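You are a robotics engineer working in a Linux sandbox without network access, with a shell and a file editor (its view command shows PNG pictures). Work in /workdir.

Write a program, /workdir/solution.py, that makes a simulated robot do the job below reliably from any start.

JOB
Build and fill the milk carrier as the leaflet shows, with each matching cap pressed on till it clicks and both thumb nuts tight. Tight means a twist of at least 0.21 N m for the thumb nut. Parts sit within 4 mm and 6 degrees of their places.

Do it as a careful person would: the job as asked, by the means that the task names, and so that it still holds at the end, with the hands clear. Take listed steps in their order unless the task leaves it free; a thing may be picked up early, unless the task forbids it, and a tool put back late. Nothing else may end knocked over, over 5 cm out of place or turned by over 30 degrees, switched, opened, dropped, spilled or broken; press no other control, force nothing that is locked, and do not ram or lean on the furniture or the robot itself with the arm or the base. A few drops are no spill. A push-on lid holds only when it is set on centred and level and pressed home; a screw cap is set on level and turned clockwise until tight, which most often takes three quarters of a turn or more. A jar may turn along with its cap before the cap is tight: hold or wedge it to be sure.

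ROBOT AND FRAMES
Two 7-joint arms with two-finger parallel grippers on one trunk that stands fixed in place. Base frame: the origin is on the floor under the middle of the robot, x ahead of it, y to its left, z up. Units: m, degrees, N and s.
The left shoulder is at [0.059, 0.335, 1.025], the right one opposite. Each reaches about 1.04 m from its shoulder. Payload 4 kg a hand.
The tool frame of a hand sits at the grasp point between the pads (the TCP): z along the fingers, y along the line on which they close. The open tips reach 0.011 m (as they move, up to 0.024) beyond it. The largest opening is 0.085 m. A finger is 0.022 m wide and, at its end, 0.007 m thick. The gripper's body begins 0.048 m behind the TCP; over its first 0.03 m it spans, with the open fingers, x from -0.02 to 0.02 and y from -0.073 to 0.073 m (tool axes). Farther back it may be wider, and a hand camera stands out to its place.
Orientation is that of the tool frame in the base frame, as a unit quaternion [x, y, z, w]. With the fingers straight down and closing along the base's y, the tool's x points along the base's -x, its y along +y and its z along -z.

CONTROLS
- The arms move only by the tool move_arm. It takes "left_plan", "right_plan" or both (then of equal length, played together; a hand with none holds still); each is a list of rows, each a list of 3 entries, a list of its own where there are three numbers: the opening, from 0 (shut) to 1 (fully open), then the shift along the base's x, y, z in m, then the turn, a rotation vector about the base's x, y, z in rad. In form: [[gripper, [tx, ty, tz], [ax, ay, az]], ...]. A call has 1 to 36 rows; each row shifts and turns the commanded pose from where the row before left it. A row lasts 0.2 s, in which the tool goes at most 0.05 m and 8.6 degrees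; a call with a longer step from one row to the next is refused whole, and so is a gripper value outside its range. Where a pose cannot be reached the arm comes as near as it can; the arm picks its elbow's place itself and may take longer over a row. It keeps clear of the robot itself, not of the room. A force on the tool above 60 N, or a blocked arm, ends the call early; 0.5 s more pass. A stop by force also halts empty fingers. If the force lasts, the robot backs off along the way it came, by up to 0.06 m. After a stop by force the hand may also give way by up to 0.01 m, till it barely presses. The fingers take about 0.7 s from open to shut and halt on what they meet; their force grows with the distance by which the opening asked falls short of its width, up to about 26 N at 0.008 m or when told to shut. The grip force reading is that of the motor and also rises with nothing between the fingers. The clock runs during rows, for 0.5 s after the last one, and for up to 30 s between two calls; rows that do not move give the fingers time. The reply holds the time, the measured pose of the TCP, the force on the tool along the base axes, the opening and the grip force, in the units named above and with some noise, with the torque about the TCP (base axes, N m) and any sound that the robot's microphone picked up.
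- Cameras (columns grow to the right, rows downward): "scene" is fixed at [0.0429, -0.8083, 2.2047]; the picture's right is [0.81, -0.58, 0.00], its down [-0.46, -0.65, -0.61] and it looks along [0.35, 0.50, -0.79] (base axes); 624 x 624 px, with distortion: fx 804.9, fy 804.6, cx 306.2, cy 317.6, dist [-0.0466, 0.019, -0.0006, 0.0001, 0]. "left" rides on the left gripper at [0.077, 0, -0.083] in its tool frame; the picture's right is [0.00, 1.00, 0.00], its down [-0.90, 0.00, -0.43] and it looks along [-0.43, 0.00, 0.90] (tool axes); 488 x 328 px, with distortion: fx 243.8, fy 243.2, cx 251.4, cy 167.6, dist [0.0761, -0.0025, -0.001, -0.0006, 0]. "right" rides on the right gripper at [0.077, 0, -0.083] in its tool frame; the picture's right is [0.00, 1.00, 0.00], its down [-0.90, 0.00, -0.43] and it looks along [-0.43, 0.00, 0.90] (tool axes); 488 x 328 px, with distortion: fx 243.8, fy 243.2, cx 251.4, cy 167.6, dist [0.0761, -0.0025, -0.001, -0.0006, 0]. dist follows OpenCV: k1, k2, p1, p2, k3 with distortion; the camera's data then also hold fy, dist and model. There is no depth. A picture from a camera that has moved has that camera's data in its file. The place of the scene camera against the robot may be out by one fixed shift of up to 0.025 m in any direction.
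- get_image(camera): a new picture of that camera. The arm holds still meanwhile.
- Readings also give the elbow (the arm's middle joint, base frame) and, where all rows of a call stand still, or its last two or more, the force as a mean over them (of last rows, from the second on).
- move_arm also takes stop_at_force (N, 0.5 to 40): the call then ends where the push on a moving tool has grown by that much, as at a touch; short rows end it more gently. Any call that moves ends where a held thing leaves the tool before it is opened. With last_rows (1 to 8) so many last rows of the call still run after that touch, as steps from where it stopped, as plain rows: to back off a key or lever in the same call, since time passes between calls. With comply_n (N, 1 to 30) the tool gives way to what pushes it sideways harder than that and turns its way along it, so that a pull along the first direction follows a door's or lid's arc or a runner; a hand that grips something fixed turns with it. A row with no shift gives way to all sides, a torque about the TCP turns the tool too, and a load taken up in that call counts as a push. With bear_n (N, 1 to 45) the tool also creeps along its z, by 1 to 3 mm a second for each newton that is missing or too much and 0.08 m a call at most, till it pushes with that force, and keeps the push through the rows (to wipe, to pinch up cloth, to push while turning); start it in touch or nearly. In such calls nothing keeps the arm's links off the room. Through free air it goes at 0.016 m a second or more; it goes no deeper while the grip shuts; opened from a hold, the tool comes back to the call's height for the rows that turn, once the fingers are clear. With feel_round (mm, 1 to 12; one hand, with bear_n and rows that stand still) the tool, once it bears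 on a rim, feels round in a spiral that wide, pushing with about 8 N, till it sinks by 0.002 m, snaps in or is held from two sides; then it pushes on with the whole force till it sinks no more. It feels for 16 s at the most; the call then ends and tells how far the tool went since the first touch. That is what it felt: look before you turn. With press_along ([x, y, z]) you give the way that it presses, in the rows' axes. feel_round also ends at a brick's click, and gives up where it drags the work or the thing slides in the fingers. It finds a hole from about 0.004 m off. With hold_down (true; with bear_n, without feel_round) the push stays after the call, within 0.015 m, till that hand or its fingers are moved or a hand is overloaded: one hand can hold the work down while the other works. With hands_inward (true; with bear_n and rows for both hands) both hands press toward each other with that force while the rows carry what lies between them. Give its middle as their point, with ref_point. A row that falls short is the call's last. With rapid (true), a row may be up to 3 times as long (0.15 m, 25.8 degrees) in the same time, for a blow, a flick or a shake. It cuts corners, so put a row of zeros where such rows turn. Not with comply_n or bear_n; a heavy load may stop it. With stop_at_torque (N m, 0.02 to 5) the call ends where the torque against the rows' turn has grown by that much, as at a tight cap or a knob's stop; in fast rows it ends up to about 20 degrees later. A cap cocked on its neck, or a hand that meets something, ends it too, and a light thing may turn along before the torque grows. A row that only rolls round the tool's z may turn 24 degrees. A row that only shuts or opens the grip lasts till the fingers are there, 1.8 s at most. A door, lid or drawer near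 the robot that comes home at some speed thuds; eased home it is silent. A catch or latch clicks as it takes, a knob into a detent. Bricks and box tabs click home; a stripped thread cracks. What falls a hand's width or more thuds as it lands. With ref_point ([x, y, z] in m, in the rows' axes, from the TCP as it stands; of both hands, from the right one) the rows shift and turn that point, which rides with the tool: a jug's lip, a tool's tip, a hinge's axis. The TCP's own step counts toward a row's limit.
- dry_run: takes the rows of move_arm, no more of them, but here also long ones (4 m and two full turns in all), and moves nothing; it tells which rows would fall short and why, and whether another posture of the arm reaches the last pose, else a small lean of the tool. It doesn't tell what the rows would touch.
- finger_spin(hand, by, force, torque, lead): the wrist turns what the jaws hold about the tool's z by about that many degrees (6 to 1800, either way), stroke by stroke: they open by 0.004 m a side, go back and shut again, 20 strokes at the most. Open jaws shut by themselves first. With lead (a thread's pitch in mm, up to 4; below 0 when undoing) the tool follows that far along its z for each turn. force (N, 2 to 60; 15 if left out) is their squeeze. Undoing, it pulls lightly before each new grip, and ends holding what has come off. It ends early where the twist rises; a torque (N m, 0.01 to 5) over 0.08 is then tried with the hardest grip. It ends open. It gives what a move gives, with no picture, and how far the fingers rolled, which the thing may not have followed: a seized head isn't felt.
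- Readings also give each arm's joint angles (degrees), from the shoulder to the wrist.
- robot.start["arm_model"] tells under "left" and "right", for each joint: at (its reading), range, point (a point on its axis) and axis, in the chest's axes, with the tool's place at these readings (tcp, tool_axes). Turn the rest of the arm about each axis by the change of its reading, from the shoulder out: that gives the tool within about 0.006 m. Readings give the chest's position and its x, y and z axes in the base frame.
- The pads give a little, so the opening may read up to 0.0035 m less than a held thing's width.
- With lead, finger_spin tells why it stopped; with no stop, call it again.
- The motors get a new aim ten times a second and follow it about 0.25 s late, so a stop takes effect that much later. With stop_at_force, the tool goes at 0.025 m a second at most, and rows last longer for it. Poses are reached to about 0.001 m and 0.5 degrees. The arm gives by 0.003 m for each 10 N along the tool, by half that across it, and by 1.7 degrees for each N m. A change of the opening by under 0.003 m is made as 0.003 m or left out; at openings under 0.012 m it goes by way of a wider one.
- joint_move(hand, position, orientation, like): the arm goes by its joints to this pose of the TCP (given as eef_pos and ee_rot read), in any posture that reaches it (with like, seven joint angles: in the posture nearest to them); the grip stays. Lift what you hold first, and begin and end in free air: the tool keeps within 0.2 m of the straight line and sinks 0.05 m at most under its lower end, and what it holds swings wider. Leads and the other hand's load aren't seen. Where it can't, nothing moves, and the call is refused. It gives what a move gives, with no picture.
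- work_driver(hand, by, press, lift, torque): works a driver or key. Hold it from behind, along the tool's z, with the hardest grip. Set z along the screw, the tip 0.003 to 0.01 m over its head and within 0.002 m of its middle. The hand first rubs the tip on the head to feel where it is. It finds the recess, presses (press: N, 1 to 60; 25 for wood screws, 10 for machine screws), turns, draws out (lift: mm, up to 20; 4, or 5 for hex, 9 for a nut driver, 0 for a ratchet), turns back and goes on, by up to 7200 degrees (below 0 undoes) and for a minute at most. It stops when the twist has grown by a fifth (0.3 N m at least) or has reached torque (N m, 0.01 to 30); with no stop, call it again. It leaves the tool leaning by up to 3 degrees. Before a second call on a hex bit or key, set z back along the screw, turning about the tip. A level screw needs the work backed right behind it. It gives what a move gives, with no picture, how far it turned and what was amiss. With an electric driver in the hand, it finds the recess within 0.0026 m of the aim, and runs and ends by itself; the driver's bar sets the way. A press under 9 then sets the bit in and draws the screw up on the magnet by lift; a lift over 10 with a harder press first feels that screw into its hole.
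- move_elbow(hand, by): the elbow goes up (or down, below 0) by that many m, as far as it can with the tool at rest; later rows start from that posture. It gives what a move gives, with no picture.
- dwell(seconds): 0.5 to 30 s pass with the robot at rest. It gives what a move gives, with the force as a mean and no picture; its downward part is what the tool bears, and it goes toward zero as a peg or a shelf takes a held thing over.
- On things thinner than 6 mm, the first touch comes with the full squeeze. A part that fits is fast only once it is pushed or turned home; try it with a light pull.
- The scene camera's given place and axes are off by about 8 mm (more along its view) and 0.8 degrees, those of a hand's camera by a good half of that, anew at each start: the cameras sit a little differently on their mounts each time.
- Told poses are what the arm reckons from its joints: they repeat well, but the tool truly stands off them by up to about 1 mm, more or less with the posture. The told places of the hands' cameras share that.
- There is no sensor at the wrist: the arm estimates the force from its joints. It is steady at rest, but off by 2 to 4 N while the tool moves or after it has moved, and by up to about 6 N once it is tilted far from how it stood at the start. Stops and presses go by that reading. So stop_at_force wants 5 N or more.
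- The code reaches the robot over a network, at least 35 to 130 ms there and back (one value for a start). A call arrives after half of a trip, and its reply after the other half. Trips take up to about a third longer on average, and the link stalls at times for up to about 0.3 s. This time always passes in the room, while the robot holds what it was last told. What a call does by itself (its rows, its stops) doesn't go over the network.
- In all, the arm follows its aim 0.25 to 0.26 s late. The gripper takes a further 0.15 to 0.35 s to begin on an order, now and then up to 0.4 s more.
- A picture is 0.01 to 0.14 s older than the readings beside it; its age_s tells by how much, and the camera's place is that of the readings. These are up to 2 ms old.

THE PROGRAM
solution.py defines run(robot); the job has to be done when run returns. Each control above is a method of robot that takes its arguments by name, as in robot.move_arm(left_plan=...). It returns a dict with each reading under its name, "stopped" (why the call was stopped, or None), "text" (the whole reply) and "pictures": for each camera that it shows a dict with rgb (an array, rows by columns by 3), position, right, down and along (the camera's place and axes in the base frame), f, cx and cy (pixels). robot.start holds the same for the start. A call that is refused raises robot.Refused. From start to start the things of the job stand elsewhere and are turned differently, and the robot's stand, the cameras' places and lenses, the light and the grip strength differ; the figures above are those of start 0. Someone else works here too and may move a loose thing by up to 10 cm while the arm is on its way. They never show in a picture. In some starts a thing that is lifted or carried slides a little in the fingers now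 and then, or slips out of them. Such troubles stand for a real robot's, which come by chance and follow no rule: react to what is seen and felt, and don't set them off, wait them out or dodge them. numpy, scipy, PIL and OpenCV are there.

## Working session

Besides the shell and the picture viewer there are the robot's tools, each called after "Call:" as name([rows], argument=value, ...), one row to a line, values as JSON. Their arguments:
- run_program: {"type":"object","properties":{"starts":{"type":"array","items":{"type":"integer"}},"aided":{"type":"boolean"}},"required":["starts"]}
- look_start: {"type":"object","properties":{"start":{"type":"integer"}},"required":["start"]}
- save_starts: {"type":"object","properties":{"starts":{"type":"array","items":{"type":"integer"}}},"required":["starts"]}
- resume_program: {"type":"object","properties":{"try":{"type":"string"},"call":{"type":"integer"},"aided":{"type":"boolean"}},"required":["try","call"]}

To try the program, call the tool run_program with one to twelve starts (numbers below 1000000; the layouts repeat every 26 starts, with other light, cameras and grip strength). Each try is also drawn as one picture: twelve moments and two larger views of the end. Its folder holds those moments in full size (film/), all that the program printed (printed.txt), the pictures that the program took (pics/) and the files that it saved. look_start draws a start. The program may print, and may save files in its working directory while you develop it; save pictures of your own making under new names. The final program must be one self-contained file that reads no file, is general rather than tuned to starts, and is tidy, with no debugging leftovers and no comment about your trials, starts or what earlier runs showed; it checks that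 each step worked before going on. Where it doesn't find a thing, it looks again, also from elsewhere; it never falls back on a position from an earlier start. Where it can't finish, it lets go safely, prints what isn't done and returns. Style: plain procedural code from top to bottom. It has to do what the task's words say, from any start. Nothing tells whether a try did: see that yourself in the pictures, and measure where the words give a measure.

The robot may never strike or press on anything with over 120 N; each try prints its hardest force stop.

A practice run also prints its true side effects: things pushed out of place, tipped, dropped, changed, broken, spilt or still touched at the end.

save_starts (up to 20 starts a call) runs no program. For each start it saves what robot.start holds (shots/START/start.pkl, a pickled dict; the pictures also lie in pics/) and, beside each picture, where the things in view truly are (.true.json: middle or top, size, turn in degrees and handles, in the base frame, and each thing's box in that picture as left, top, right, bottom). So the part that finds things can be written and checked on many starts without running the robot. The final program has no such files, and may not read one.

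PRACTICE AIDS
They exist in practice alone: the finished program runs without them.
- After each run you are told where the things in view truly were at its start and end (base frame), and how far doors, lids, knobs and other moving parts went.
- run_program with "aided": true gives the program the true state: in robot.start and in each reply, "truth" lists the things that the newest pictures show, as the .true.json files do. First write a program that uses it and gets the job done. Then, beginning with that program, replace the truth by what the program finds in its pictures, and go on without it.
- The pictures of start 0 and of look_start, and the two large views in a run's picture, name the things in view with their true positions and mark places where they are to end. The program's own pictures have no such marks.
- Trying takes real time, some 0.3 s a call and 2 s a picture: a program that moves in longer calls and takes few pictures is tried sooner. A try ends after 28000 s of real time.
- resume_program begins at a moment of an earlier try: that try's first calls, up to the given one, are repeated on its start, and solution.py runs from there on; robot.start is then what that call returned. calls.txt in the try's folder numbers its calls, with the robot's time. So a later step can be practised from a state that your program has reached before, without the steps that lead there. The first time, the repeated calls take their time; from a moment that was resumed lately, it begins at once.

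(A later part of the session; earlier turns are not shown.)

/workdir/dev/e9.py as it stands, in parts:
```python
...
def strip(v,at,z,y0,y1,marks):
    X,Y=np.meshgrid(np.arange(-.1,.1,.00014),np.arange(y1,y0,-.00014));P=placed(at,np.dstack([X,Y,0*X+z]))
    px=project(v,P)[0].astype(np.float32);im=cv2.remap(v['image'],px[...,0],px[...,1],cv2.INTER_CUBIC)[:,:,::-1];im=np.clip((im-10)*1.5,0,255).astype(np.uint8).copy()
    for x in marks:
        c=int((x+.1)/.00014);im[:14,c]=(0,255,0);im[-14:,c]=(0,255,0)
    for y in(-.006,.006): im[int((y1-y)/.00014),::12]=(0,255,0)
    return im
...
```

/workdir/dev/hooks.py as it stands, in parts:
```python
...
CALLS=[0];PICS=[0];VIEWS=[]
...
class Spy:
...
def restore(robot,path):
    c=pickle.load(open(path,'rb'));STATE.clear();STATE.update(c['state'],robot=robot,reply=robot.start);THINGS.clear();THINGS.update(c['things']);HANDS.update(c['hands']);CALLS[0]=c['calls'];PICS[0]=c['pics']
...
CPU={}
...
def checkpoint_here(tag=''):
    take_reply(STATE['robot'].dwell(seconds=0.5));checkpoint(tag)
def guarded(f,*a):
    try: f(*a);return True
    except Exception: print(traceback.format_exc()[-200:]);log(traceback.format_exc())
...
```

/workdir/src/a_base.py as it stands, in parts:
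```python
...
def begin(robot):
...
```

```bash
cd /workdir && cat src/d_plan.py src/e_look.py
```

```text
# ---------------------------------------------------------------- planning

# For each kind: its width between the pads, the room left on each side of it, the height of the finger tips on it,
# the places along it and the leans at which it may be held, and how far it is lifted straight up.
LEANS = np.arange(-40, 46, 5)
GRIPS = {"end board": (0.01, 0.005, 0.136, (-0.034, -0.029, 0.029, 0.034), np.arange(-30, 31, 3), 0.024),
         "long divider": (0.012, 0.004, 0.041, (-0.045, -0.036, -0.004, 0, 0.004, 0.036, 0.045), LEANS, 0.022),
         "side board": (0.008, 0.004, 0.05, np.arange(-0.04, 0.041, 0.01), LEANS, 0.022),
         "short divider": (0.006, 0.003, 0.041, (-0.03, -0.024, 0.024, 0.03), LEANS, 0.022),
         "block": (0.026, 0.006, 0.077, (0,), LEANS, 0.012),
         "bottle": (0.033, 0.007, 0.123, (0,), LEANS, 0.012),
         "cap": (0.04, 0.007, 0.003, (0,), LEANS, 0.012),
         "nut": (0.028, 0.007, 0.003, (0,), LEANS, 0.012),
         "floor": (0.006, 0.01, ROD_TOP - 0.022, (0,), LEANS, 0.0),
         "bar": (0.017, 0.004, 0.003, np.arange(-0.06, 0.061, 0.02), LEANS, 0.012)}
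SLANTS = {"bar": (-24, -18, -12, 0, 12, 18, 24)}
CRUISE, HOVER = TABLE + 0.16, 0.04


def other(side):
    return SIDES[side == "left"]


def boxes_but(*names):
    return boxes_of([name for name in THINGS if name not in names])


def obstacles(side):
    """The boxes of the things that a hand doesn't hold, and of the other hand."""
    idle = HANDS[other(side)]
    return np.concatenate([boxes_but(HANDS[side]["holds"]), frame_of(idle["aim"]) @ hand_boxes(idle["opening"])])


def outline_of(side):
    """The boxes of a hand and of what it holds, in its tool frame."""
    hand = HANDS[side]
    if not hand["holds"]:
        return hand_boxes(hand["opening"])
    return np.concatenate([hand_boxes(GRIPS[THINGS[hand["holds"]]["kind"]][0]), hand["grip"] @ model_of(hand["holds"])["boxes"]])


def room(poses, outline, fixed, far=0.03):
    poses = np.atleast_2d(poses)
    return np.concatenate([[]] + [gaps(frames_of(poses[first:first + 200])[:, None] @ outline, fixed, far) for first in range(0, len(poses), 200)])


def lowest(poses, outline):
    boxes = frames_of(poses)[:, None] @ outline
    return (boxes[..., 2, 3] - np.abs(boxes[..., 2, :3]).sum(-1)).min(1)


def within_reach(side, pose):
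    """The pose, leaned and shifted sideways as little as it takes to bring it well within reach."""
    steps = np.diag([0.01, 0.01, 0, 0, 2 * DEG, 2 * DEG])
    for _ in range(60):
        trials = pose + np.vstack([np.zeros(6), steps, -steps])
        best = np.argmax(np.minimum(limits(side, trials) - 0.012, 0).sum(0))
        if best == 0:
            break
        pose = trials[best]
    return pose


def strain(side, path, outline, fixed):
    """By how much a path leaves the arm's reach or comes nearer to things than its ends make it."""
    poses = np.vstack([path[0], between(path, 0.012, 4 * DEG)])
    free, inside = room(poses, outline, fixed, 0.02), reach(side, poses)
    gone = np.concatenate([[0], np.cumsum(np.linalg.norm(np.diff(poses, axis=0) * [1, 1, 1, 0.05, 0.05, 0.05], axis=1))])
    needed = np.minimum(np.minimum(free[0] + 0.04 * gone, free[-1] + 0.04 * (gone[-1] - gone)), 0.02) - 0.002
    return np.maximum(needed - free, 0) + np.maximum(min(inside[0], inside[-1], 0) - 0.001 - inside, 0)


def route(side, goal):
    """Poses that lead a hand to the goal: up above the loose things, across and down again."""
    start, outline, fixed = HANDS[side]["aim"], outline_of(side), obstacles(side)
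    corners = np.array([start, (start + goal) / 2, goal])
    if np.linalg.norm((goal - start)[:2]) < 0.04 or lowest(corners, outline).min() > CRUISE:
        if not strain(side, [start, goal], outline, fixed).any():
            return [goal]
    best, least = None, np.inf
    for height in CRUISE + np.array([0, 0.045, 0.075, 0.11, 0.15]):
        via = corners
        for _ in range(2):
            via = np.array([within_reach(side, pose + UP * max(0, height - low)) for pose, low in zip(via, lowest(via, outline))])
        cost = strain(side, [start, *via, goal], outline, fixed).sum()
        if cost < least:
            best, least = via, cost
        if cost == 0:
            break
    dice = np.random.default_rng(1)
    for _ in range(400):
        if least == 0:
            break
        via = best + dice.normal(size=(3, 6)) * [0.02, 0.02, 0.02, 0.15, 0.06, 0.06] * dice.choice([0, 0, 0.3, 1, 2.5], (3, 1))
        cost = strain(side, [start, *via, goal], outline, fixed).sum() + np.maximum(CRUISE - 0.005 - lowest(via[1], outline)[0], 0)
        if cost < least:
            best, least = via, cost
    if strain(side, [start, *best, goal], outline, fixed).max() > 0.004:
        raise Trouble("no clear way for the " + side + " hand")
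    return [*best, goal]


def grips_of(of_kind, leans=None, slants=(0,)):
    """Tool frames in the thing's own frame, and how awkward each is. A slant is a lean across the pads."""
    width, spare, height, places, all_leans, _ = GRIPS[of_kind]
    flips = (0, np.pi) if KINDS[of_kind]["symmetry"] > np.pi else (0,)
    frames, costs = [], []
    for flip, place, lean, slant in itertools.product(flips, places, (all_leans if leans is None else np.array(leans)) * DEG, np.array(slants) * DEG):
        tips = height + (0.011 if height < 0.01 else 0.004) * abs(np.sin(lean)) + (width / 2 + spare + 0.007) * abs(np.sin(slant))
        frames.append(frame(place, 0, tips, flip, (slant, 0)) @ frame(tilt=(0, -lean)) @ np.diag([1.0, -1, -1, 1]) @ frame(z=-tip_of(width)))
        costs.append(0.006 * abs(lean - 5 * DEG) + 0.04 * abs(place) + 0.02 * abs(slant))
    return np.array(frames), np.array(costs)


def turns_of(of_kind):
    """The turns about the upright after which a thing looks the same."""
    step = KINDS[of_kind]["symmetry"] or 15 * DEG
    return np.array([frame(yaw=yaw) for yaw in np.arange(0, 2 * np.pi - 0.01, step)])


def backed(where, distance):
    """Tool frames drawn back along their fingers."""
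    return where @ frame(z=-distance)


def rate(side, of_kind, paths, release, fixed):
    """How well a hand can follow each path of tool frames with the thing, and open and draw back at its frame number `release`."""
    width, spare = GRIPS[of_kind][:2]
    shape = paths.shape[:-3]
    paths = paths.reshape(-1, *paths.shape[-3:])
    frames = np.concatenate([paths, paths[:, [release]], backed(paths[:, [release]], 0.02), backed(paths[:, [release]], HOVER)], 1)
    poses = poses_of(side, frames).reshape(len(paths), -1, 6)
    inside = reach(side, poses.reshape(-1, 6)).reshape(len(paths), -1).min(1) - (np.ptp(poses[..., 3], axis=1) > np.pi)
    merit, good = np.full(len(paths), -np.inf), np.flatnonzero(inside > 0)
    if len(good):
        free = np.minimum(room(poses[good, :-3].reshape(-1, 6), hand_boxes(width), fixed, 0.01).reshape(len(good), -1).min(1),
                          room(poses[good, -3:].reshape(-1, 6), hand_boxes(width + 2 * spare), fixed, 0.01).reshape(len(good), -1).min(1))
        roll = np.abs(poses[good, 0, 3] - azimuth(side, poses[good, 0]))
        merit[good] = np.where(free > 0.0015, np.minimum(free, 0.007) + 0.25 * np.minimum(inside[good], 0.02) - 0.0006 * roll, -np.inf)
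    return merit.reshape(shape)


def plan(of_kind, where, ways, fixed, leans=None, slants=(0,)):
    """The best hand and grip to take a thing and lead it along one of the ways (lists of its frames); None if there is none."""
    (grips, costs), same = grips_of(of_kind, leans, slants), turns_of(of_kind)
    starts = np.array([where, frame(z=GRIPS[of_kind][5]) @ where]) @ same[:, None]
    ways = np.concatenate([np.array(way) @ same[:, None] for way in ways])
    best = None
    for side in STATE["sides"]:
        taking = rate(side, of_kind, starts @ grips[:, None, None], 0, fixed)
        useful = np.flatnonzero(np.isfinite(taking.max(1)))
        if len(useful):
            giving = rate(side, of_kind, ways @ grips[useful, None, None], -1, fixed)
            merit = taking[useful].max(1) + giving.max(1) - costs[useful]
            i = np.argmax(merit)
            if merit[i] > (best["merit"] if best else -np.inf):
                turn = same[np.argmax(taking[useful[i]])]
                best = {"merit": merit[i], "side": side, "grip": turn @ grips[useful[i]],
                        "way": ways[np.argmax(giving[i])] @ np.linalg.inv(turn)}
    return best


def plan_seating(of_kind, where, seats, floor, fixed):
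    """A plan that brings a part to one of the seats. A nut needs an upright hand, to be turned."""
    ways = [floor @ np.array(way) for seat in seats for way in ways_to(of_kind, seat)]
    return plan(of_kind, where, ways, fixed, (0,) if of_kind == "nut" else None)


def ways_to(of_kind, seat):
    """The ways by which a part goes to its seat, as frames on the carrier's floor."""
    if of_kind == "end board":
        return [[seat @ frame(0, 0.02, 0.045), seat @ frame(z=0.017), seat]]
    if of_kind in ("long divider", "side board"):
        inward = frame(-0.45 * seat[0, 3], 0, 0.08)
        return [[inward @ seat @ frame(yaw=yaw), seat @ frame(z=0.074), seat] for yaw in (-28 * DEG, 28 * DEG)]
    return [[seat @ frame(z={"cap": 0.022, "bar": 0.042, "nut": 0.012}.get(of_kind, 0.077)), seat]]


BOTTLE_SEATS = [(x, y, "red" if x * y > 0 else "green") for x in (0.0355, -0.0355) for y in (0.0505, -0.0505)]
SEATS = {"end board": [frame(0, -0.091), frame(0, 0.091, yaw=np.pi)],
         "long divider": [frame(yaw=90 * DEG)],
         "side board": [frame(x, yaw=90 * DEG) for x in (0.069, -0.069)],
         "short divider": [frame(0, y) for y in (-0.018, 0.018)],
         "block": [frame(x) for x in (0.0355, -0.0355)],
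         "bottle": [frame(x, y) for x, y, _ in BOTTLE_SEATS],
         "cap": [frame(x, y, 0.128) for x, y, _ in BOTTLE_SEATS],
         "bar": [frame(z=0.16, yaw=90 * DEG)],
         "nut": [frame(0, y, ROD_TOP - 0.004) for y in (-ROD, ROD)]}


# ---------------------------------------------------------------- going places and looking

def is_held(side, name):
    return -0.005 < reading(side, "opening") - GRIPS[THINGS[name]["kind"]][0] < 0.008 and reading(side, "opening") > 0.002


def check_held(side):
    name = HANDS[side]["holds"]
    if name and not is_held(side, name):
        HANDS[side]["holds"] = None
        raise Dropped(name)


def go(side, goal, opening=None):
    """Travel to a pose through free air."""
    if opening is not None:
        HANDS[side]["opening"] = opening
    for _ in range(3):
        path = [pose for pose in route(side, goal) for _ in range(2)]
        stopped = move(side, *path, step=0.03 if HANDS[side]["holds"] else 0.045)
        check_held(side)
        if not stopped:
            if not HANDS[side]["holds"]:
                HANDS[side]["aim"] = goal + 0.3 * (pose_of(side, tool(side), goal[3]) - goal)
            return
        move(side, within_reach(side, HANDS[side]["aim"] + 0.02 * UP), step=0.01)
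    raise Trouble(f"the {side} arm was held up: {stopped}")


def parking(side):
    heading = azimuth(side, HANDS[side]["home"])
    return np.array([*(HANDS[side]["shoulder"][:2] + 0.38 * np.array([np.cos(heading), np.sin(heading)])), 1.1, heading, 0, -15 * DEG])


def park(side):
    if np.abs(HANDS[side]["aim"] - parking(side)).max() > 0.02:
        go(side, parking(side))


def travel(side, goal, opening=None):
    park(other(side))
    go(side, goal, opening)


def viewpoint(side, target, distance, heading, roll, lean, needed):
    """The pose nearest to the wanted one from which a hand's camera looks at the target, and how far off it is."""
    options = np.array(list(itertools.product(np.arange(0, 0.2, 0.025), np.array([0, -30, 30, -60, 60]) * DEG,
                                              np.array([0, -45, 45, -90, 90]) * DEG, np.arange(-30, 41, 5) * DEG)))
    frames = np.tile(np.eye(4), (len(options), 1, 1))
    frames[:, :3, :3] = Rotation.from_euler("ZYZ", [heading, -lean, roll] + options[:, [1, 3, 2]] * [1, -1, 1]).as_matrix() @ DOWN
    eyes = target - (distance + options[:, :1]) * (frames[:, :3, :3] @ CAMERA_AXES[:, 2])
    frames[:, :3, 3] = eyes - frames[:, :3, :3] @ CAMERA_AT
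    poses, costs = poses_of(side, frames), np.abs(options) @ [6, 1, 1, 1.5]
    outline, fixed = outline_of(side), boxes_but(HANDS[side]["holds"])
    good = (reach(side, poses) > 0.004) & (lowest(poses, outline) > STATE["ceiling"])
    for i in sorted(np.flatnonzero(good), key=costs.__getitem__)[:300]:
        if room(poses[i], outline, fixed)[0] > 0.025 and not (needed and hidden(eyes[i], target[None], boxes_of(needed), 0.004)[0]):
            return poses[i], costs[i]
    return None, np.inf


def watch(target, distance, heading=None, roll=0.0, lean=26 * DEG, sides=None, past=()):
    """A list with a view of the target, past the named things, from the hand that does it best; empty if none can."""
    options = []
    for side in sides or STATE["sides"]:
        pose, cost = viewpoint(side, target, distance, azimuth(side, target) if heading is None else heading, roll, lean, list(past))
        options.append((cost + np.linalg.norm(target - HANDS[side]["shoulder"]), side, pose))
    _, side, pose = min(options, key=lambda option: option[0])
    if pose is None:
        return []
    travel(side, pose, None if HANDS[side]["holds"] else 0.0)
    return [snap(side)]


def by_distance(point, sides=SIDES):
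    return sorted(sides, key=lambda side: np.linalg.norm(point[:3] - HANDS[side]["shoulder"]))


def learn_grey(views):
    for side in {view["camera"] for view in views}:
        STATE[side + " grey"] = table_grey([view for view in views if view["camera"] == side])
    for view in views:
        view.pop("colours", None)


def find_floor():
    """Look where the scene camera is aimed, and then around there, for the carrier's floor."""
    scene = STATE["robot"].start["pictures"]["scene"]
    position, along = np.array(scene["position"]), np.array(scene["along"])
    middle = position + along * (TABLE - position[2]) / along[2]
    ahead, views = frame(*middle, np.arctan2(middle[1], middle[0])), []
    for offset in ((0, 0), (-0.05, -0.15), (-0.05, 0.15), (0.1, 0), (0, -0.3)):
        target = placed(ahead, [*offset, 0])
        views += watch(target, 0.45, sides=by_distance(target)[:1])
        found = search("floor", 1, views[-2:], target, 0.4, span=0.012, least=1.2, step=0.01)
        if found:
            flip = abs(wrapped(yaw_of(found[0]) - yaw_of(ahead))) > np.pi / 2
            add_thing("floor", "floor", found[0] @ frame(yaw=np.pi * flip))
            return views
    raise Trouble("the carrier's floor was not found")


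def find_fixed(of_kind, views, middle, radius, **options):
    """Find a large thing, with more views of where it should be if these don't show it."""
    for distance, roll in ((0.45, 0), (0.5, 40 * DEG), (0.5, -40 * DEG), (None, None)):
        found = search(of_kind, 1, views, middle, radius, span=0.012, least=0.85, **options)
        if found:
            return add_thing(of_kind, of_kind, found[0])
        views += watch(middle, distance, roll=roll) if distance else []
    raise Trouble(f"the {of_kind} was not found")


def find_loose(views):
    """Add the loose things that are still missing and that the views show. Returns whether all are known."""
    middle = placed(THINGS["table"]["at"], [0.25, -0.55, 0])
    for of_kind, count in LOOSE.items():
        missing = [name for name in (f"{of_kind} {k + 1}" for k in range(count)) if name not in THINGS]
        for name, where in zip(missing, search(of_kind, len(missing), views, middle, 0.62, least=1.35) if missing else []):
            add_thing(name, of_kind, where)
            if of_kind in ("bottle", "cap"):
                THINGS[name]["paint"] = paint_of(name, views)
                if not THINGS[name]["paint"]:
                    del THINGS[name]
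    return sum(thing["kind"] in LOOSE for thing in THINGS.values()) == sum(LOOSE.values())


def survey():
    """Find everything on the table, and learn how the hands' cameras sit."""
    STATE.update(ceiling=TABLE + 0.25, sides=SIDES)
    for side in SIDES:
        move(side, np.array([*HANDS[side]["aim"][:2], 1.1, *HANDS[side]["aim"][3:]]), parking(side), opening=0.0)
    views = find_floor()
    middle = THINGS["floor"]["at"][:3, 3]
    STATE["sides"] = [side for side in SIDES if np.linalg.norm(middle - HANDS[side]["shoulder"]) < 0.92] or by_distance(middle)[:1]
    for side, (roll, lean) in itertools.product(STATE["sides"], ((-80, 15), (0, 26), (80, 15))):
        views += watch(middle, 0.36, roll=roll * DEG, lean=lean * DEG, sides=[side])
    views = [view for view in views if view["camera"] in STATE["sides"]]
    learn_grey(views)
    calibrate(views)
    find_fixed("rack", views, middle, 0.45, step=0.008)
    for name, of_kind, y, z in RACK:
        add_thing(name, of_kind, THINGS["rack"]["at"] @ frame(0, y, z))
    away = THINGS["rack"]["at"][:3, 3] - middle
    ahead = frame(*middle[:2], TABLE, np.arctan2(-away[0], away[1]))
    for y in (0.12, 0.36):
        views += watch(placed(ahead, [-0.1, y, 0]), 0.45, yaw_of(ahead))
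    find_fixed("table", views, placed(ahead, [-0.22, 0.58, 0]), 0.25, step=0.012, yaws=yaw_of(ahead) + np.arange(-24, 25, 1.5) * DEG)
    table = THINGS["table"]["at"]
    for x, y, lean in ((0.14, -0.12, 26), (0.3, -0.15, 35), (0.3, -0.5, 35), (0.1, -0.6, 26), (0.3, -0.85, 35), (0.1, -0.9, 26)):
        views += watch(placed(table, [x, y, 0]), 0.45, yaw_of(table), lean=lean * DEG)
    learn_grey(views)
    find_fixed("leaflet", views, placed(ahead, [0.22, 0, 0]), 0.25, step=0.008, yaws=yaw_of(table) + np.arange(-30, 31, 2) * DEG)
    for name, *_ in RACK[::-1]:
        align(name, views, 0.003)
    STATE.update(ceiling=CRUISE, survey=views)
    for roll in (50 * DEG, -50 * DEG, None):
        if find_loose(views):
            return
        for x, y in itertools.product((0.12, 0.35), (-0.12, -0.4, -0.7, -0.95)) if roll else ():
            views += watch(placed(table, [x, y, 0]), 0.4, roll=roll)
    raise Trouble("some of the parts were not found")


def colour_fit(name, views):
    """How well the colours at a loose thing's place fit it; None where too little of that place is in view."""
    model, where = model_of(name), THINGS[name]["at"]
    hits, shown = probe(views, [cover_map(view, movables([name])) for view in views], model["probes"],
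                        np.array([[*where[:3, 3], yaw_of(where)]]), not model["symmetry"])
    weights = (shown[0] > 0) * model["probes"][:, 4]
    return (hits[0] / np.maximum(shown[0], 1)) @ weights / weights.sum() if weights.sum() > 0.75 else None


def find_again(name, views):
    """Look for a loose thing that isn't where it was: near there first, then farther off."""
    thing = THINGS.pop(name)
    middle, views = np.array([*thing["at"][:2, 3], TABLE]), list(views)
    for roll, radius in ((0, 0.15), (60, 0.15), (-60, 0.3), (0, 0.6)):
        views += watch(middle, 0.25 + 0.4 * radius, roll=roll * DEG)
        for where in search(thing["kind"], 2, views, middle, radius, least=1.35):
            THINGS[name] = dict(thing, at=where)
            if "paint" not in thing or paint_of(name, views) == thing["paint"]:
                return
            del THINGS[name]
    raise Trouble(f"the {thing['kind']} was not found again")


def loose_things():
    held = [hand["holds"] for hand in HANDS.values()]
    return [name for name, thing in THINGS.items() if thing["kind"] in LOOSE and not thing["seated"] and name not in held]


def refresh(views):
    """Find the loose things again that the views show to have left their places. Returns whether there were any."""
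    gone = [name for name in loose_things() if (colour_fit(name, views) or 1) < 0.5]
    for name in gone:
        find_again(name, views)
    return bool(gone)


def locate(name, views):
    """Take a thing's exact place from the views. Returns whether they show it there."""
    before = THINGS[name]["at"]
    for span in (0.003, 0.012):
        if align(name, views, span)[0] > 0.5:
            return True
        set_frame(name, before)
    return False
```

```bash
cd /workdir && cat src/f_handle.py src/g_build.py; cat dev/head.py dev/hooks.py dev/lg.sh dev/show.py dev/off.py
```

```text
# ---------------------------------------------------------------- taking and putting down

def apart(first, second):
    """The distance and the angle between two frames."""
    step = np.linalg.inv(first) @ second
    return np.linalg.norm(step[:3, 3]), np.linalg.norm(cv2.Rodrigues(step[:3, :3])[0])


def aim_at(side, where):
    """The pose for a tool frame near the hand's present one."""
    return pose_of(side, where, HANDS[side]["aim"][3])


def close_in(name, side, grip):
    """Bring the open hand over the thing, looking on the way. Returns whether the thing is still where it was."""
    width, spare = GRIPS[THINGS[name]["kind"]][:2]
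    before = THINGS[name]["at"]
    hover = pose_of(side, backed(before @ grip, HOVER))
    rise = CRUISE + 0.01 - lowest(hover, hand_boxes(width))[0]
    if rise > 0.02:
        travel(side, within_reach(side, hover + rise * UP), width + 2 * spare)
        if refresh([snap(side)]):
            return False
    travel(side, hover, width + 2 * spare)
    views = [snap(side)]
    if not locate(name, views):
        if THINGS[name]["kind"] in LOOSE:
            find_again(name, views)
        return False
    shift, turn = apart(before, THINGS[name]["at"])
    return shift < 0.006 and turn < 6 * DEG


def between_pads(side, name, planned):
    """A thing's frame in the tool frame, once the pads have centred and squared it."""
    grip = np.linalg.inv(tool(side)) @ THINGS[name]["at"]
    square = np.eye(4)
    square[:3, :3] = cv2.Rodrigues(np.cross(grip[:3, :3] @ planned[:3, 1], [0, 1, 0]))[0]
    grip = square @ grip
    return frame(y=-placed(grip, planned[:3, 3])[1]) @ grip


def let_go(side, of_kind):
    """Open the fingers a little and draw the hand back along them."""
    width, spare = GRIPS[of_kind][:2]
    HANDS[side]["holds"] = None
    move(side, opening=max(width + 2 * spare, 0.0125), rest=2)
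    move(side, aim_at(side, backed(frame_of(HANDS[side]["aim"]), HOVER)), step=0.01, rest=1)


def take(name, chosen):
    """Pick a thing up as planned. Returns whether it is in the hand."""
    side, grip, of_kind = chosen["side"], chosen["grip"], THINGS[name]["kind"]
    if not close_in(name, side, grip):
        return False
    at = THINGS[name]["at"] @ grip
    stopped = move(side, aim_at(side, backed(at, 0.8 * HOVER)), aim_at(side, at), step=0.005, rest=1, stop_at_force=8)
    if not stopped:
        move(side, opening=0.0, rest=2)
    if stopped or not is_held(side, name):
        let_go(side, of_kind)
        return False
    HANDS[side].update(holds=name, grip=between_pads(side, name, grip))
    move(side, HANDS[side]["aim"] + GRIPS[of_kind][5] * UP, step=0.005, stop_at_force=20)
    check_held(side)
    return True


def holding_at(side, where):
    """The pose that brings the held thing to this frame."""
    return pose_of(side, where @ np.linalg.inv(HANDS[side]["grip"]))


def look_at_load(side, views):
    """Take from the views whether the held thing has slid down or turned between the pads."""
    name, grip = HANDS[side]["holds"], HANDS[side]["grip"]
    before, (across, closing, _, middle) = THINGS[name]["at"], np.linalg.inv(grip)[:3].T
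    down, turn = np.eye(6)[2:3], np.concatenate([np.cross(middle, closing), closing]) / 0.06
    tried = []
    for drop in (0, 0.006, 0.012, 0.018):
        THINGS[name]["at"] = before @ frame(z=-drop)
        tried.append((align(name, views, 0.0035, down)[0] - 3 * drop, THINGS[name]["at"]))
    share, where = max(tried, key=lambda trial: trial[0])
    THINGS[name]["at"] = where
    if align(name, views, 0.004, np.array([down[0], turn, [*across, 0, 0, 0]]), np.full(3, 1000.0))[0] > share + 0.2:
        where = THINGS[name]["at"]
    THINGS[name]["at"] = where if apart(before, where)[0] > 0.0015 else before
    HANDS[side]["grip"] = np.linalg.inv(views[0]["tool"]) @ THINGS[name]["at"]


def put_down(side, spot):
    name = HANDS[side]["holds"]
    travel(side, holding_at(side, frame(z=0.025) @ spot))
    look_at_load(side, [snap(side)])
    move(side, holding_at(side, frame(z=0.008) @ spot), step=0.005, stop_at_force=8)
    move(side, holding_at(side, frame(z=-0.0015) @ spot), step=0.002, stop_at_force=8)
    let_go(side, THINGS[name]["kind"])
    THINGS[name]["at"] = spot
    views = [snap(side)]
    if not locate(name, views):
        find_again(name, views)


def finished(floor):
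    """The boxes of the carrier with all its boards, standing there."""
    boards = [seat @ KINDS[of_kind]["boxes"] for of_kind, seats in SEATS.items() if of_kind not in LOOSE for seat in seats]
    return floor @ np.concatenate([KINDS["floor"]["boxes"], *boards])


def surroundings(floor):
    """The boxes of the fixed things and of the carrier, once it is built there."""
    return np.concatenate([boxes_of(["table", "leaflet", "rack"]), finished(floor)])


def free_spots(name, keep_clear):
    """Places on the open table for a loose thing, those with room around them and near the arms first."""
    model, table, views = model_of(name), THINGS["table"]["at"], STATE["survey"]
    yaws = np.arange(0, model["symmetry"] or 0.1, 30 * DEG)
    spots = np.array([table @ frame(x, -y, 0, yaw) for x in np.arange(0.04, 0.4, 0.02) for y in np.arange(0.08, 1.1, 0.02) for yaw in yaws])
    distance = np.min([np.linalg.norm(spots[:, :2, 3] - HANDS[side]["shoulder"][:2], axis=1) for side in STATE["sides"]], axis=0)
    spots, distance = spots[distance < 0.82], distance[distance < 0.82]
    around = np.abs(model["boxes"][0, [0, 1], [0, 1]]).max() if not model["symmetry"] else model["boxes"][0, [0, 1], [0, 1]]
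    hits, shown = probe(views, [cover_map(view, []) for view in views], probes((GREY, oblong(*(around + np.full(2, 0.02))), 0)),
                        np.column_stack([spots[:, :3, 3], np.arctan2(spots[:, 1, 0], spots[:, 0, 0])]), False)
    inside = np.linalg.inv(table) @ spots @ model["boxes"][0]
    on_table = ((hits > 0.3 * shown).all(1) | (inside[:, 1, 3] > -0.7)) & (inside[:, 0, 3] - np.abs(inside[:, 0, :3]).sum(1) > 0.015)
    spots, distance = spots[on_table], distance[on_table]
    fixed = np.concatenate([boxes_but(name, "table"), boxes_of(["table"])[:1], keep_clear])
    free = np.concatenate([gaps(spots[first:first + 300, None] @ model["boxes"][:4], fixed, 0.07) for first in range(0, len(spots), 300)])
    merit = free - 0.25 * np.maximum(np.abs(distance - 0.56) - 0.1, 0) - 0.02 * np.linalg.norm(spots[:, :2, 3] - THINGS[name]["at"][:2, 3], axis=1)
    return [spots[i] for i in np.argsort(-merit) if free[i] > 0.015]


def set_aside(name, floor, keep_clear=NOTHING, depth=0):
    """Move a loose thing to a spot from which it can go into the carrier, once that stands at `floor`."""
    of_kind = THINGS[name]["kind"]
    slants = SLANTS.get(of_kind, (0,))
    for _ in range(5):
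        where, chosen = THINGS[name]["at"], None
        if plan(of_kind, where, [[where]], boxes_but(name), slants=slants):
            for spot in free_spots(name, np.concatenate([finished(floor), keep_clear]))[:120:2]:
                chosen = plan(of_kind, where, [[frame(z=0.025) @ spot, spot]], boxes_but(name), slants=slants)
                if chosen and plan_seating(of_kind, spot, SEATS[of_kind], floor, surroundings(floor)):
                    break
                chosen = None
        if chosen and take(name, chosen):
            return put_down(chosen["side"], chosen["way"][-1])
        if not chosen:
            near = [other_name for other_name in loose_things() if other_name != name and gaps(boxes_of([name])[None], boxes_of([other_name]), 0.08)[0] < 0.08]
            if not near or depth > 1:
                break
            set_aside(max(near, key=lambda n: np.ptp(model_of(n)["edges"][:, 2]) - apart(where, THINGS[n]["at"])[0]), floor, keep_clear, depth + 1)
    raise Trouble(f"the {of_kind} could not be moved to a better place")


# ---------------------------------------------------------------- making room to work

def is_workable(floor):
    """Whether the arms reach every seat of the boards and nuts with the floor standing there."""
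    for of_kind in ("end board", "side board", "nut"):
        for seat in SEATS[of_kind]:
            sources = [floor @ seat] if of_kind == "nut" else [THINGS["rack"]["at"] @ frame(0, y, z) for _, k, y, z in RACK if k == of_kind]
            chosen = plan_seating(of_kind, sources[0], [seat], floor, NOTHING)
            if not chosen or chosen["merit"] < 0.014:
                return False
    return True


def working_place():
    """Where the floor is to stand: where it is, or else near the table's front edge, beside the rack."""
    floor, table = THINGS["floor"]["at"], THINGS["table"]["at"]
    if is_workable(floor):
        return floor
    beside = (np.linalg.inv(table) @ THINGS["rack"]["at"])[1, 3] - 0.2
    places = [table @ frame(0.12, beside - shift, 0.016, 4 * DEG) for shift in np.arange(0, 0.12, 0.005)]
    return next(place for place in places if gaps((place @ KINDS["floor"]["boxes"])[None], boxes_of(["rack"]))[0] > 0.02)


def floor_path(goal, count):
    start = THINGS["floor"]["at"]
    turn = wrapped(yaw_of(goal) - yaw_of(start))
    return np.array([frame(*(start[:3, 3] + t * (goal - start)[:3, 3]), yaw_of(start) + t * turn) for t in np.linspace(0, 1, count)])


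def shift_floor(goal):
    """Take the floor by its two rods and carry it to the goal, just above the table."""
    views = watch(THINGS["floor"]["at"][:3, 3], 0.33)
    if refresh(views) or not locate("floor", views):
        return
    grips, costs = grips_of("floor")
    path, holds = floor_path(goal, 28), {}
    for side, y in zip(SIDES, (ROD, -ROD)):
        options = np.concatenate([frame(0, y, 0, yaw) @ grips for yaw in (0, np.pi / 6, -np.pi / 6)])
        merit = rate(side, "floor", path[[0, -1]] @ options[:, None], 0, boxes_but(*members("floor"))) - np.tile(costs, 3)
        if not np.isfinite(merit.max()):
            raise Trouble("the rods of the floor are out of reach")
        holds[side] = options[np.argmax(merit)]
    for side in by_distance(HANDS["left"]["aim"]):
        go(side, pose_of(side, backed(path[0] @ holds[side], HOVER)), 0.026)
    if locate("floor", [snap(side) for side in SIDES]) and apart(path[0], THINGS["floor"]["at"])[0] < 0.006:
        path = floor_path(goal, 28)
        stopped = [move(side, aim_at(side, path[0] @ holds[side]), step=0.005, stop_at_force=8) for side in SIDES]
        if not any(stopped):
            for side in SIDES:
                HANDS[side]["opening"] = 0.0
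            play({side: np.tile(HANDS[side]["aim"], (6, 1)) for side in SIDES})
            if all(is_held(side, "floor") for side in SIDES):
                lifted = np.array([frame(z=0.003) @ path[0], *(frame(z=0.006) @ path), frame(z=0.003) @ path[-1], path[-1], path[-1]])
                play({side: np.vstack([HANDS[side]["aim"], poses_of(side, lifted @ holds[side])]) for side in SIDES}, stop_at_force=25)
                left, right = (placed(tool(side) @ np.linalg.inv(holds[side]), [0, y, 0]) for side, y in zip(SIDES, (ROD, -ROD)))
                set_frame("floor", frame(*(left + right)[:2] / 2, TABLE + 0.016, np.arctan2((right - left)[0], (left - right)[1])))
        for side in SIDES:
            let_go(side, "floor")
        locate("floor", [snap(side) for side in SIDES])


def make_room():
    """Move the floor to where the arms can work on it, and move the loose things that would be out of their reach."""
    goal = working_place()
    for _ in range(4):
        if apart(goal, THINGS["floor"]["at"])[0] < 0.008:
            break
        swept = floor_path(goal, 6) @ KINDS["floor"]["boxes"][0]
        for name in loose_things():
            if gaps(boxes_of([name])[None], swept)[0] < 0.012:
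                set_aside(name, goal, swept)
        shift_floor(goal)
    floor = THINGS["floor"]["at"]
    later = np.concatenate([surroundings(floor), [floor @ box(-0.055, 0.055, -0.07, 0.07, 0, 0.145)]])
    for name in loose_things():
        of_kind, where = THINGS[name]["kind"], THINGS[name]["at"]
        if not plan(of_kind, where, [[where]], later, np.arange(-30, 31, 5), SLANTS.get(of_kind, (0,))):
            set_aside(name, floor)


# ---------------------------------------------------------------- building

TAPS = [(0, 0), (0, 0.8), (0, -0.8), (1.3, 0), (-1.3, 0), (0, 1.6), (0, -1.6), (1.3, 0.8), (-1.3, -0.8), (1.3, -0.8), (-1.3, 0.8),
        (2.6, 0), (-2.6, 0), (0, 2.4), (0, -2.4)]


def held_at(side):
    return THINGS[HANDS[side]["holds"]]["at"]


def steer(side, where):
    """Bring the held part to this frame, going by the arm's readings."""
    for _ in range(4):
        now = held_at(side)
        shift, turn = where[:3, 3] - now[:3, 3], apart(now, where)[1]
        if np.linalg.norm(shift * [1, 1, 0.3]) < 0.00045 and turn < 0.45 * DEG:
            return
        aim, step = HANDS[side]["aim"], where @ np.linalg.inv(now) if turn > 0.3 * DEG else frame(*shift)
        share = 1.0 if np.linalg.norm(shift) > 0.002 else 0.6
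        if move(side, aim + share * (aim_at(side, step @ frame_of(aim)) - aim), step=0.004, turn=3 * DEG, stop_at_force=8):
            return


def line_up(side, base, where):
    """Hold the part at this frame on the base, going by what the camera sees of both."""
    views = [snap(side)]
    look_at_load(side, views)
    if not locate(base, views):
        raise Trouble(f"the {THINGS[base]['kind']} is not where it was")
    steer(side, THINGS[base]["at"] @ where)


def height_over(side, seat):
    return held_at(side)[2, 3] - seat[2, 3]


def lower(side, seat, height, force=8):
    """Lower the held part to this height over its seat. Returns the height that it came to."""
    move(side, HANDS[side]["aim"] - UP * (height_over(side, seat) - height), step=0.004, rest=1, stop_at_force=force)
    check_held(side)
    return height_over(side, seat)


def tap_in(side, seat, goal):
    """Lower the held part to a height over its seat, and feel for the way by light taps where it catches."""
    caught, tap = lower(side, seat, goal - 0.001), 0
    while caught > goal + 0.003:
        if tap == len(TAPS):
            return False
        move(side, HANDS[side]["aim"] + 0.003 * UP, step=0.003)
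        steer(side, seat @ frame(*np.array(TAPS[tap]) / 1000, caught + 0.002))
        height = lower(side, seat, goal - 0.001, 8 if tap else 14)
        caught, tap = (height, 0) if height < caught - 0.0025 else (caught, tap + 1)
    return True


def push_home(side, seat):
    if not tap_in(side, seat, 0.0):
        return False
    lower(side, seat, -0.004, 10)
    return True


def press_on(side, seat):
    lower(side, seat, -0.002)
    lower(side, seat, -0.02, 35)
    log(STATE["reply"]["text"][-300:])
    return True


def screw_on(side, seat):
    lower(side, seat, -0.01)
    for k in range(3):
        take_reply(STATE["robot"].finger_spin(hand=side, by=1080, force=15, torque=0.27, lead=1.0))
        log(STATE["reply"]["text"][-400:])
        snap(side)
        if STATE["reply"]["stopped"]:
            break
    HANDS[side]["aim"] = read_pose(side)
    return True


def insert(side, base, way):
    """Lead the held part along its way on the base and make it fast. Returns whether it got there."""
    of_kind = THINGS[HANDS[side]["holds"]]["kind"]
    travel(side, holding_at(side, THINGS[base]["at"] @ way[0]))
    line_up(side, base, way[0])
    for where in way[1:-1]:
        move(side, holding_at(side, THINGS[base]["at"] @ where), step=0.004, turn=4 * DEG, stop_at_force=8)
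        line_up(side, base, where)
    if of_kind == "short divider":
        if not tap_in(side, THINGS[base]["at"] @ way[-1], 0.035):
            return False
        line_up(side, base, way[-1] @ frame(z=0.034))
    return {"cap": press_on, "nut": screw_on}.get(of_kind, push_home)(side, THINGS[base]["at"] @ way[-1])


def seat_part(of_kind, seat, paint=None, base="floor"):
    """Bring a part of this kind, and of this colour, to its seat on the base."""
    for _ in range(8):
        names = [name for name, thing in THINGS.items() if thing["kind"] == of_kind and not thing["seated"] and thing.get("paint") == paint]
        where = THINGS[base]["at"]
        options = [(plan_seating(of_kind, THINGS[name]["at"], [seat], where, boxes_but(name)), name) for name in names]
        chosen, name = max(options, key=lambda option: option[0]["merit"] if option[0] else -np.inf)
        if not chosen:
            if of_kind not in LOOSE:
                break
            set_aside(name, THINGS["floor"]["at"])
        elif take(name, chosen):
            side, way = chosen["side"], np.linalg.inv(where) @ chosen["way"]
            if not insert(side, base, way):
                break
            let_go(side, of_kind)
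            THINGS[name].update(seated=True, at=THINGS[base]["at"] @ way[-1])
            views = [snap(side)]
            locate("floor", views)
            locate(name, views)
            return name
    raise Trouble(f"the {of_kind} could not be seated")


def steps():
    for of_kind in ("end board", "long divider", "side board", "short divider", "block"):
        for seat in SEATS[of_kind]:
            yield of_kind, seat
    for x, y, paint in BOTTLE_SEATS:
        yield "bottle", frame(x, y), paint
    for name in [name for name, thing in THINGS.items() if thing["kind"] == "bottle"]:
        yield "cap", frame(z=0.128), THINGS[name]["paint"], name
    for of_kind in ("bar", "nut"):
        for seat in SEATS[of_kind]:
            yield of_kind, seat


def build():
    for step in itertools.islice(steps(), sum(thing["seated"] for thing in THINGS.values()), None):
        seat_part(*step)
import glob
for _f in sorted(glob.glob('/workdir/src/*.py'))+['/workdir/dev/hooks.py']: exec(compile(open(_f).read(),_f,'exec'))
# development hooks, exec'd after src in the same namespace
import time,pickle,os,sys,traceback
np.set_printoptions(precision=4,suppress=True,linewidth=200)
LOG=open('log.txt','w',buffering=1)
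CALLS=[0];PICS=[0];VIEWS=[]
def log(*a): print(f"[{CALLS[0]} t{STATE['reply'].get('clock',0):.0f} p{PICS[0]}]",*a,file=LOG)
def r3(x,n=1): return np.round(np.asarray(x,float),n).tolist()
def fr(f): return f"{r3(f[:3,3]*1000)} rot{r3(Rotation.from_matrix(f[:3,:3]).as_rotvec()/DEG)}"
class Spy:
    def __init__(s,r): s._r=r;s.start=r.start;s.Refused=r.Refused
    def __getattr__(s,n):
        f=getattr(s._r,n)
        def g(**k):
            t=time.time();rep=f(**k);CALLS[0]+=1
            if n=='get_image': PICS[0]+=1
            else:
                opts={a:b for a,b in k.items() if 'plan' not in a};sides=[h for h in SIDES if h+'_plan' in k or k.get('hand')==h]
                extra={a:b for a,b in rep.items() if not a.startswith(('left','right','chest')) and a not in('text','pictures','truth','clock','stopped')}
                for h in sides:
                    w=''
                    if 'table' in THINGS: w=f"wall {-placed(np.linalg.inv(THINGS['table']['at']),rep[h+'_elbow'])[1]:.2f}"
                    print(f"   [{CALLS[0]} t{rep['clock']:.0f}] {n} {h} {len(k.get(h+'_plan',[]))} {opts} pos{r3(np.array(rep[h+'_eef_pos'])*1000)} F{r3(rep[h+'_ft_force'])} op{rep[h+'_opening']*1000:.1f} j7 {rep[h+'_joint angles'][6]} ez{rep[h+'_elbow'][2]:.2f} {w} {(rep['stopped'] or '')[:75]} {({a:b for a,b in extra.items() if not a.startswith('stopped')}) or ''}",file=LOG)
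            if 'truth' in rep: STATE['truth']=rep['truth']
            return rep
        return g
def overlay(v,names=None,z=2):
    im=cv2.resize(np.clip(v['image'][:,:,::-1]*1.2,0,255).astype(np.uint8),None,fx=z,fy=z,interpolation=cv2.INTER_CUBIC)
    for n in names or THINGS:
        s=trace(v,n,0.001)
        if not s: continue
        pl,w=peaks(s,np.zeros(len(s['pixels'])),1.5)
        for p,a,b in zip(s['pixels'],pl,w):
            cv2.circle(im,tuple((((p+.5)*z-.5)*16).astype(int).tolist()),14,(0,255,0) if b>.3 and abs(a)<.8 else (255,0,255),-1,cv2.LINE_AA,4)
    return im
def state(full=False):
    import copy
    return copy.deepcopy({'things':THINGS,'hands':HANDS,'state':{k:v for k,v in STATE.items() if k not in('robot','reply') and (full or k!='survey')},'calls':CALLS[0],'pics':PICS[0]})
def checkpoint(tag=''):
    os.makedirs('ck',exist_ok=True);pickle.dump(state(True),open(f'ck/{CALLS[0]}.pkl','wb'));log('CHECKPOINT',CALLS[0],tag)
def restore(robot,path):
    c=pickle.load(open(path,'rb'));STATE.clear();STATE.update(c['state'],robot=robot,reply=robot.start);THINGS.clear();THINGS.update(c['things']);HANDS.update(c['hands']);CALLS[0]=c['calls'];PICS[0]=c['pics']
_snap=snap
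def snap(camera):
    v=_snap(camera);v['n']=PICS[0];os.makedirs('v',exist_ok=True)
    pickle.dump((dict(v,image=v['image'].astype(np.uint8)),state()),open(f"v/{PICS[0]}.pkl",'wb'));return v
def wrap(name,before=None,after=None):
    if name not in globals(): return
    f=globals()[name]
    def g(*a,**k):
        c=before(*a,**k) if before else None;t=time.process_time()
        r=f(*a,**k)
        if after: after(r,c,time.process_time()-t,*a,**k)
        return r
    globals()[name]=g
def _al(r,c,t,name,views,span,*a,**k):
    if a and len(a[0])==1: return
    if name!='trial' and len(views)<3 and STATE.get('ceiling')==CRUISE: log('align',name,[v.get('n') for v in views],span,'share %.2f'%r[0],'sig',r3(r[1]*1000,2),'d',fr(np.linalg.inv(c)@THINGS[name]['at']))
wrap('align',lambda name,*a,**k:THINGS[name]['at'].copy(),_al)
wrap('search',None,lambda r,c,t,k,n,*a,**kw:log('search',k,n,[r3(w[:2,3]*1000,0) for w in r],'%.1fs'%t))
wrap('plan',None,lambda r,c,t,n,*a,**kw:CPU.update(plan=CPU.get('plan',0)+t))
CPU={}
wrap('take',lambda n,r:log('TAKE',n,r['side'],round(r['merit']*1000,1),'grip',fr(r['grip']),'to',fr(r['way'][-1])),lambda r,*a:log('took',r))
wrap('set_aside',lambda n,*a,**k:log('SET ASIDE',n),lambda *a,**k:checkpoint_here('aside'))
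wrap('find_again',lambda n,*a:log('FIND AGAIN',n))
wrap('shift_floor',lambda g:log('SLIDE',fr(g)))
wrap('route',None,lambda r,c,t,*a:log('route %.1fs'%t) if t>1.5 else 0)
wrap('calibrate',None,lambda r,c,t,*a:log('mounts',[r3(HANDS[s]['mount']*1000) for s in SIDES]))
def truth_errors():
    out=[]
    for t in STATE.get('truth',STATE['robot'].start.get('truth',[])):
        for key,k in (('floor','floor'),('end b','end board'),('side b','side board'),('long','long divider'),('short','short divider'),('block','block'),('bottle','bottle'),('bar','bar'),('nut','nut')):
            if key in t['name']:
                c=[(placed(T['at'],[0,0.003 if k=='end board' else 0,0])[:2]-t['centre'][:2])*1000 for T in THINGS.values() if T['kind']==k]
                out.append(round(float(min(np.linalg.norm(c,axis=1))),1) if c else None)
    return out

def checkpoint_here(tag=''):
    take_reply(STATE['robot'].dwell(seconds=0.5));checkpoint(tag)
def guarded(f,*a):
    try: f(*a);return True
    except Exception: print(traceback.format_exc()[-200:]);log(traceback.format_exc())
wrap('seat_part',lambda k,s,*a:log('SEAT',k,fr(s)),lambda r,c,t,k,*a:checkpoint_here('seated '+k))
wrap('lower',None,lambda r,c,t,side,seat,*a:log('part',fr(np.linalg.inv(seat)@held_at(side))))
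wrap('steer',None,lambda r,c,t,side,w:log('steered',fr(np.linalg.inv(w)@held_at(side))))

def _ll(r,c,t,side,views):
    d=np.linalg.inv(c)@HANDS[side]['grip']
    if np.abs(d-np.eye(4)).max()>1e-6: log('SLID',HANDS[side]['holds'],fr(d))
wrap('look_at_load',lambda side,v:HANDS[side]['grip'].copy(),_ll)
#!/bin/bash
# lg.sh RUN FROM TO [all]: compact log between calls
f=/workdir/runs/$1/log.txt
awk -v a=$2 -v b=$3 '{n=$1; gsub(/[^0-9]/,"",n); if ($0 ~ /^ *\[[0-9]+ t/) cur=n+0} cur>=a && cur<=b' $f | { if [ -z "$4" ]; then grep -v "^   \[" ; else cat; fi; } | sed 's/move_arm //; s/stop_at_force/saf/; s/ez1.*wall ...../ /; s/(.* hand): the force.*//; s/sig \[[^]]*\] //; s/, /,/g; s/-0\.0\b/0/g; s/\.0\b//g' | cut -c1-170
# python show.py RUN z cols n1 n2 ... : overlays of stored views, each with the state stored at the next picture where the thing didn't move
import sys,os;run=os.path.abspath(sys.argv[1]);os.chdir('/tmp');sys.path.insert(0,'/workdir/dev')
exec(open('/workdir/dev/head.py').read())
from mont import mont
def loadv(n,run=run):
    v,c=pickle.load(open(f'{run}/v/{n}.pkl','rb'));v['image']=v['image'].astype(np.float32);THINGS.clear();THINGS.update(c['things']);HANDS.update(c['hands']);STATE.update(c['state']);STATE['reply']={};return v
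if __name__=='__main__':
    z=float(sys.argv[2]);ns=sys.argv[4:]
    mont([overlay(loadv(int(n)),z=z) for n in ns],int(sys.argv[3]),'/tmp/m.png',1,labels=ns)
import sys,os;sys.path.insert(0,'/workdir/dev');os.chdir('/tmp')
exec(open('/workdir/dev/head.py').read())
from mont import mont
class R0: start={}
def ck(run,n): restore(R0,f'/workdir/runs/{run}/ck/{n}.pkl')
def loadv(run,n):
    v,c=pickle.load(open(f'/workdir/runs/{run}/v/{n}.pkl','rb'));v['image']=v['image'].astype(np.float32);THINGS.clear();THINGS.update(c['things']);HANDS.update(c['hands']);STATE.update(c['state']);STATE['reply']={};return v
def top(extra=(),s=900):
    T=np.linalg.inv(THINGS['table']['at']);im=np.full((int(.62*s),int(1.2*s),3),60,np.uint8)
    def draw(B,col):
        for b in B:
            c=(T@b@np.array(list(itertools.product((-1,1),(-1,1),(-1,1),(1,)))).T).T
            cv2.polylines(im,[cv2.convexHull(np.c_[-c[:,1]*s+20,(.6-c[:,0])*s].astype(np.int32))],True,col,1)
    for n,t in THINGS.items(): draw(boxes_of([n])[:4] if t['kind'] in LOOSE else boxes_of([n]),{'red':(0,0,255),'green':(0,255,0)}.get(t.get('paint'),(255,255,255)))
    for B,col in extra: draw(B,col)
    return im
```

```bash
cd /workdir && cat > solution.py <<'E'
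exec(open('/workdir/dev/head.py').read())
def run(robot):
    robot=Spy(robot);begin(robot)
    if robot.start.get('clock',0)>1:
        restore(robot,open('/workdir/dev/resume.txt').read().strip());guarded(build)
    else:
        guarded(survey) and (checkpoint_here('survey') or guarded(make_room)) and (checkpoint_here('room') or guarded(build))
    print(CALLS,PICS,round(time.process_time()),CPU)
E
ls runs | tail -5
```

```text
016_start8
017_start8
018_start0
018_start8
019_start8
```

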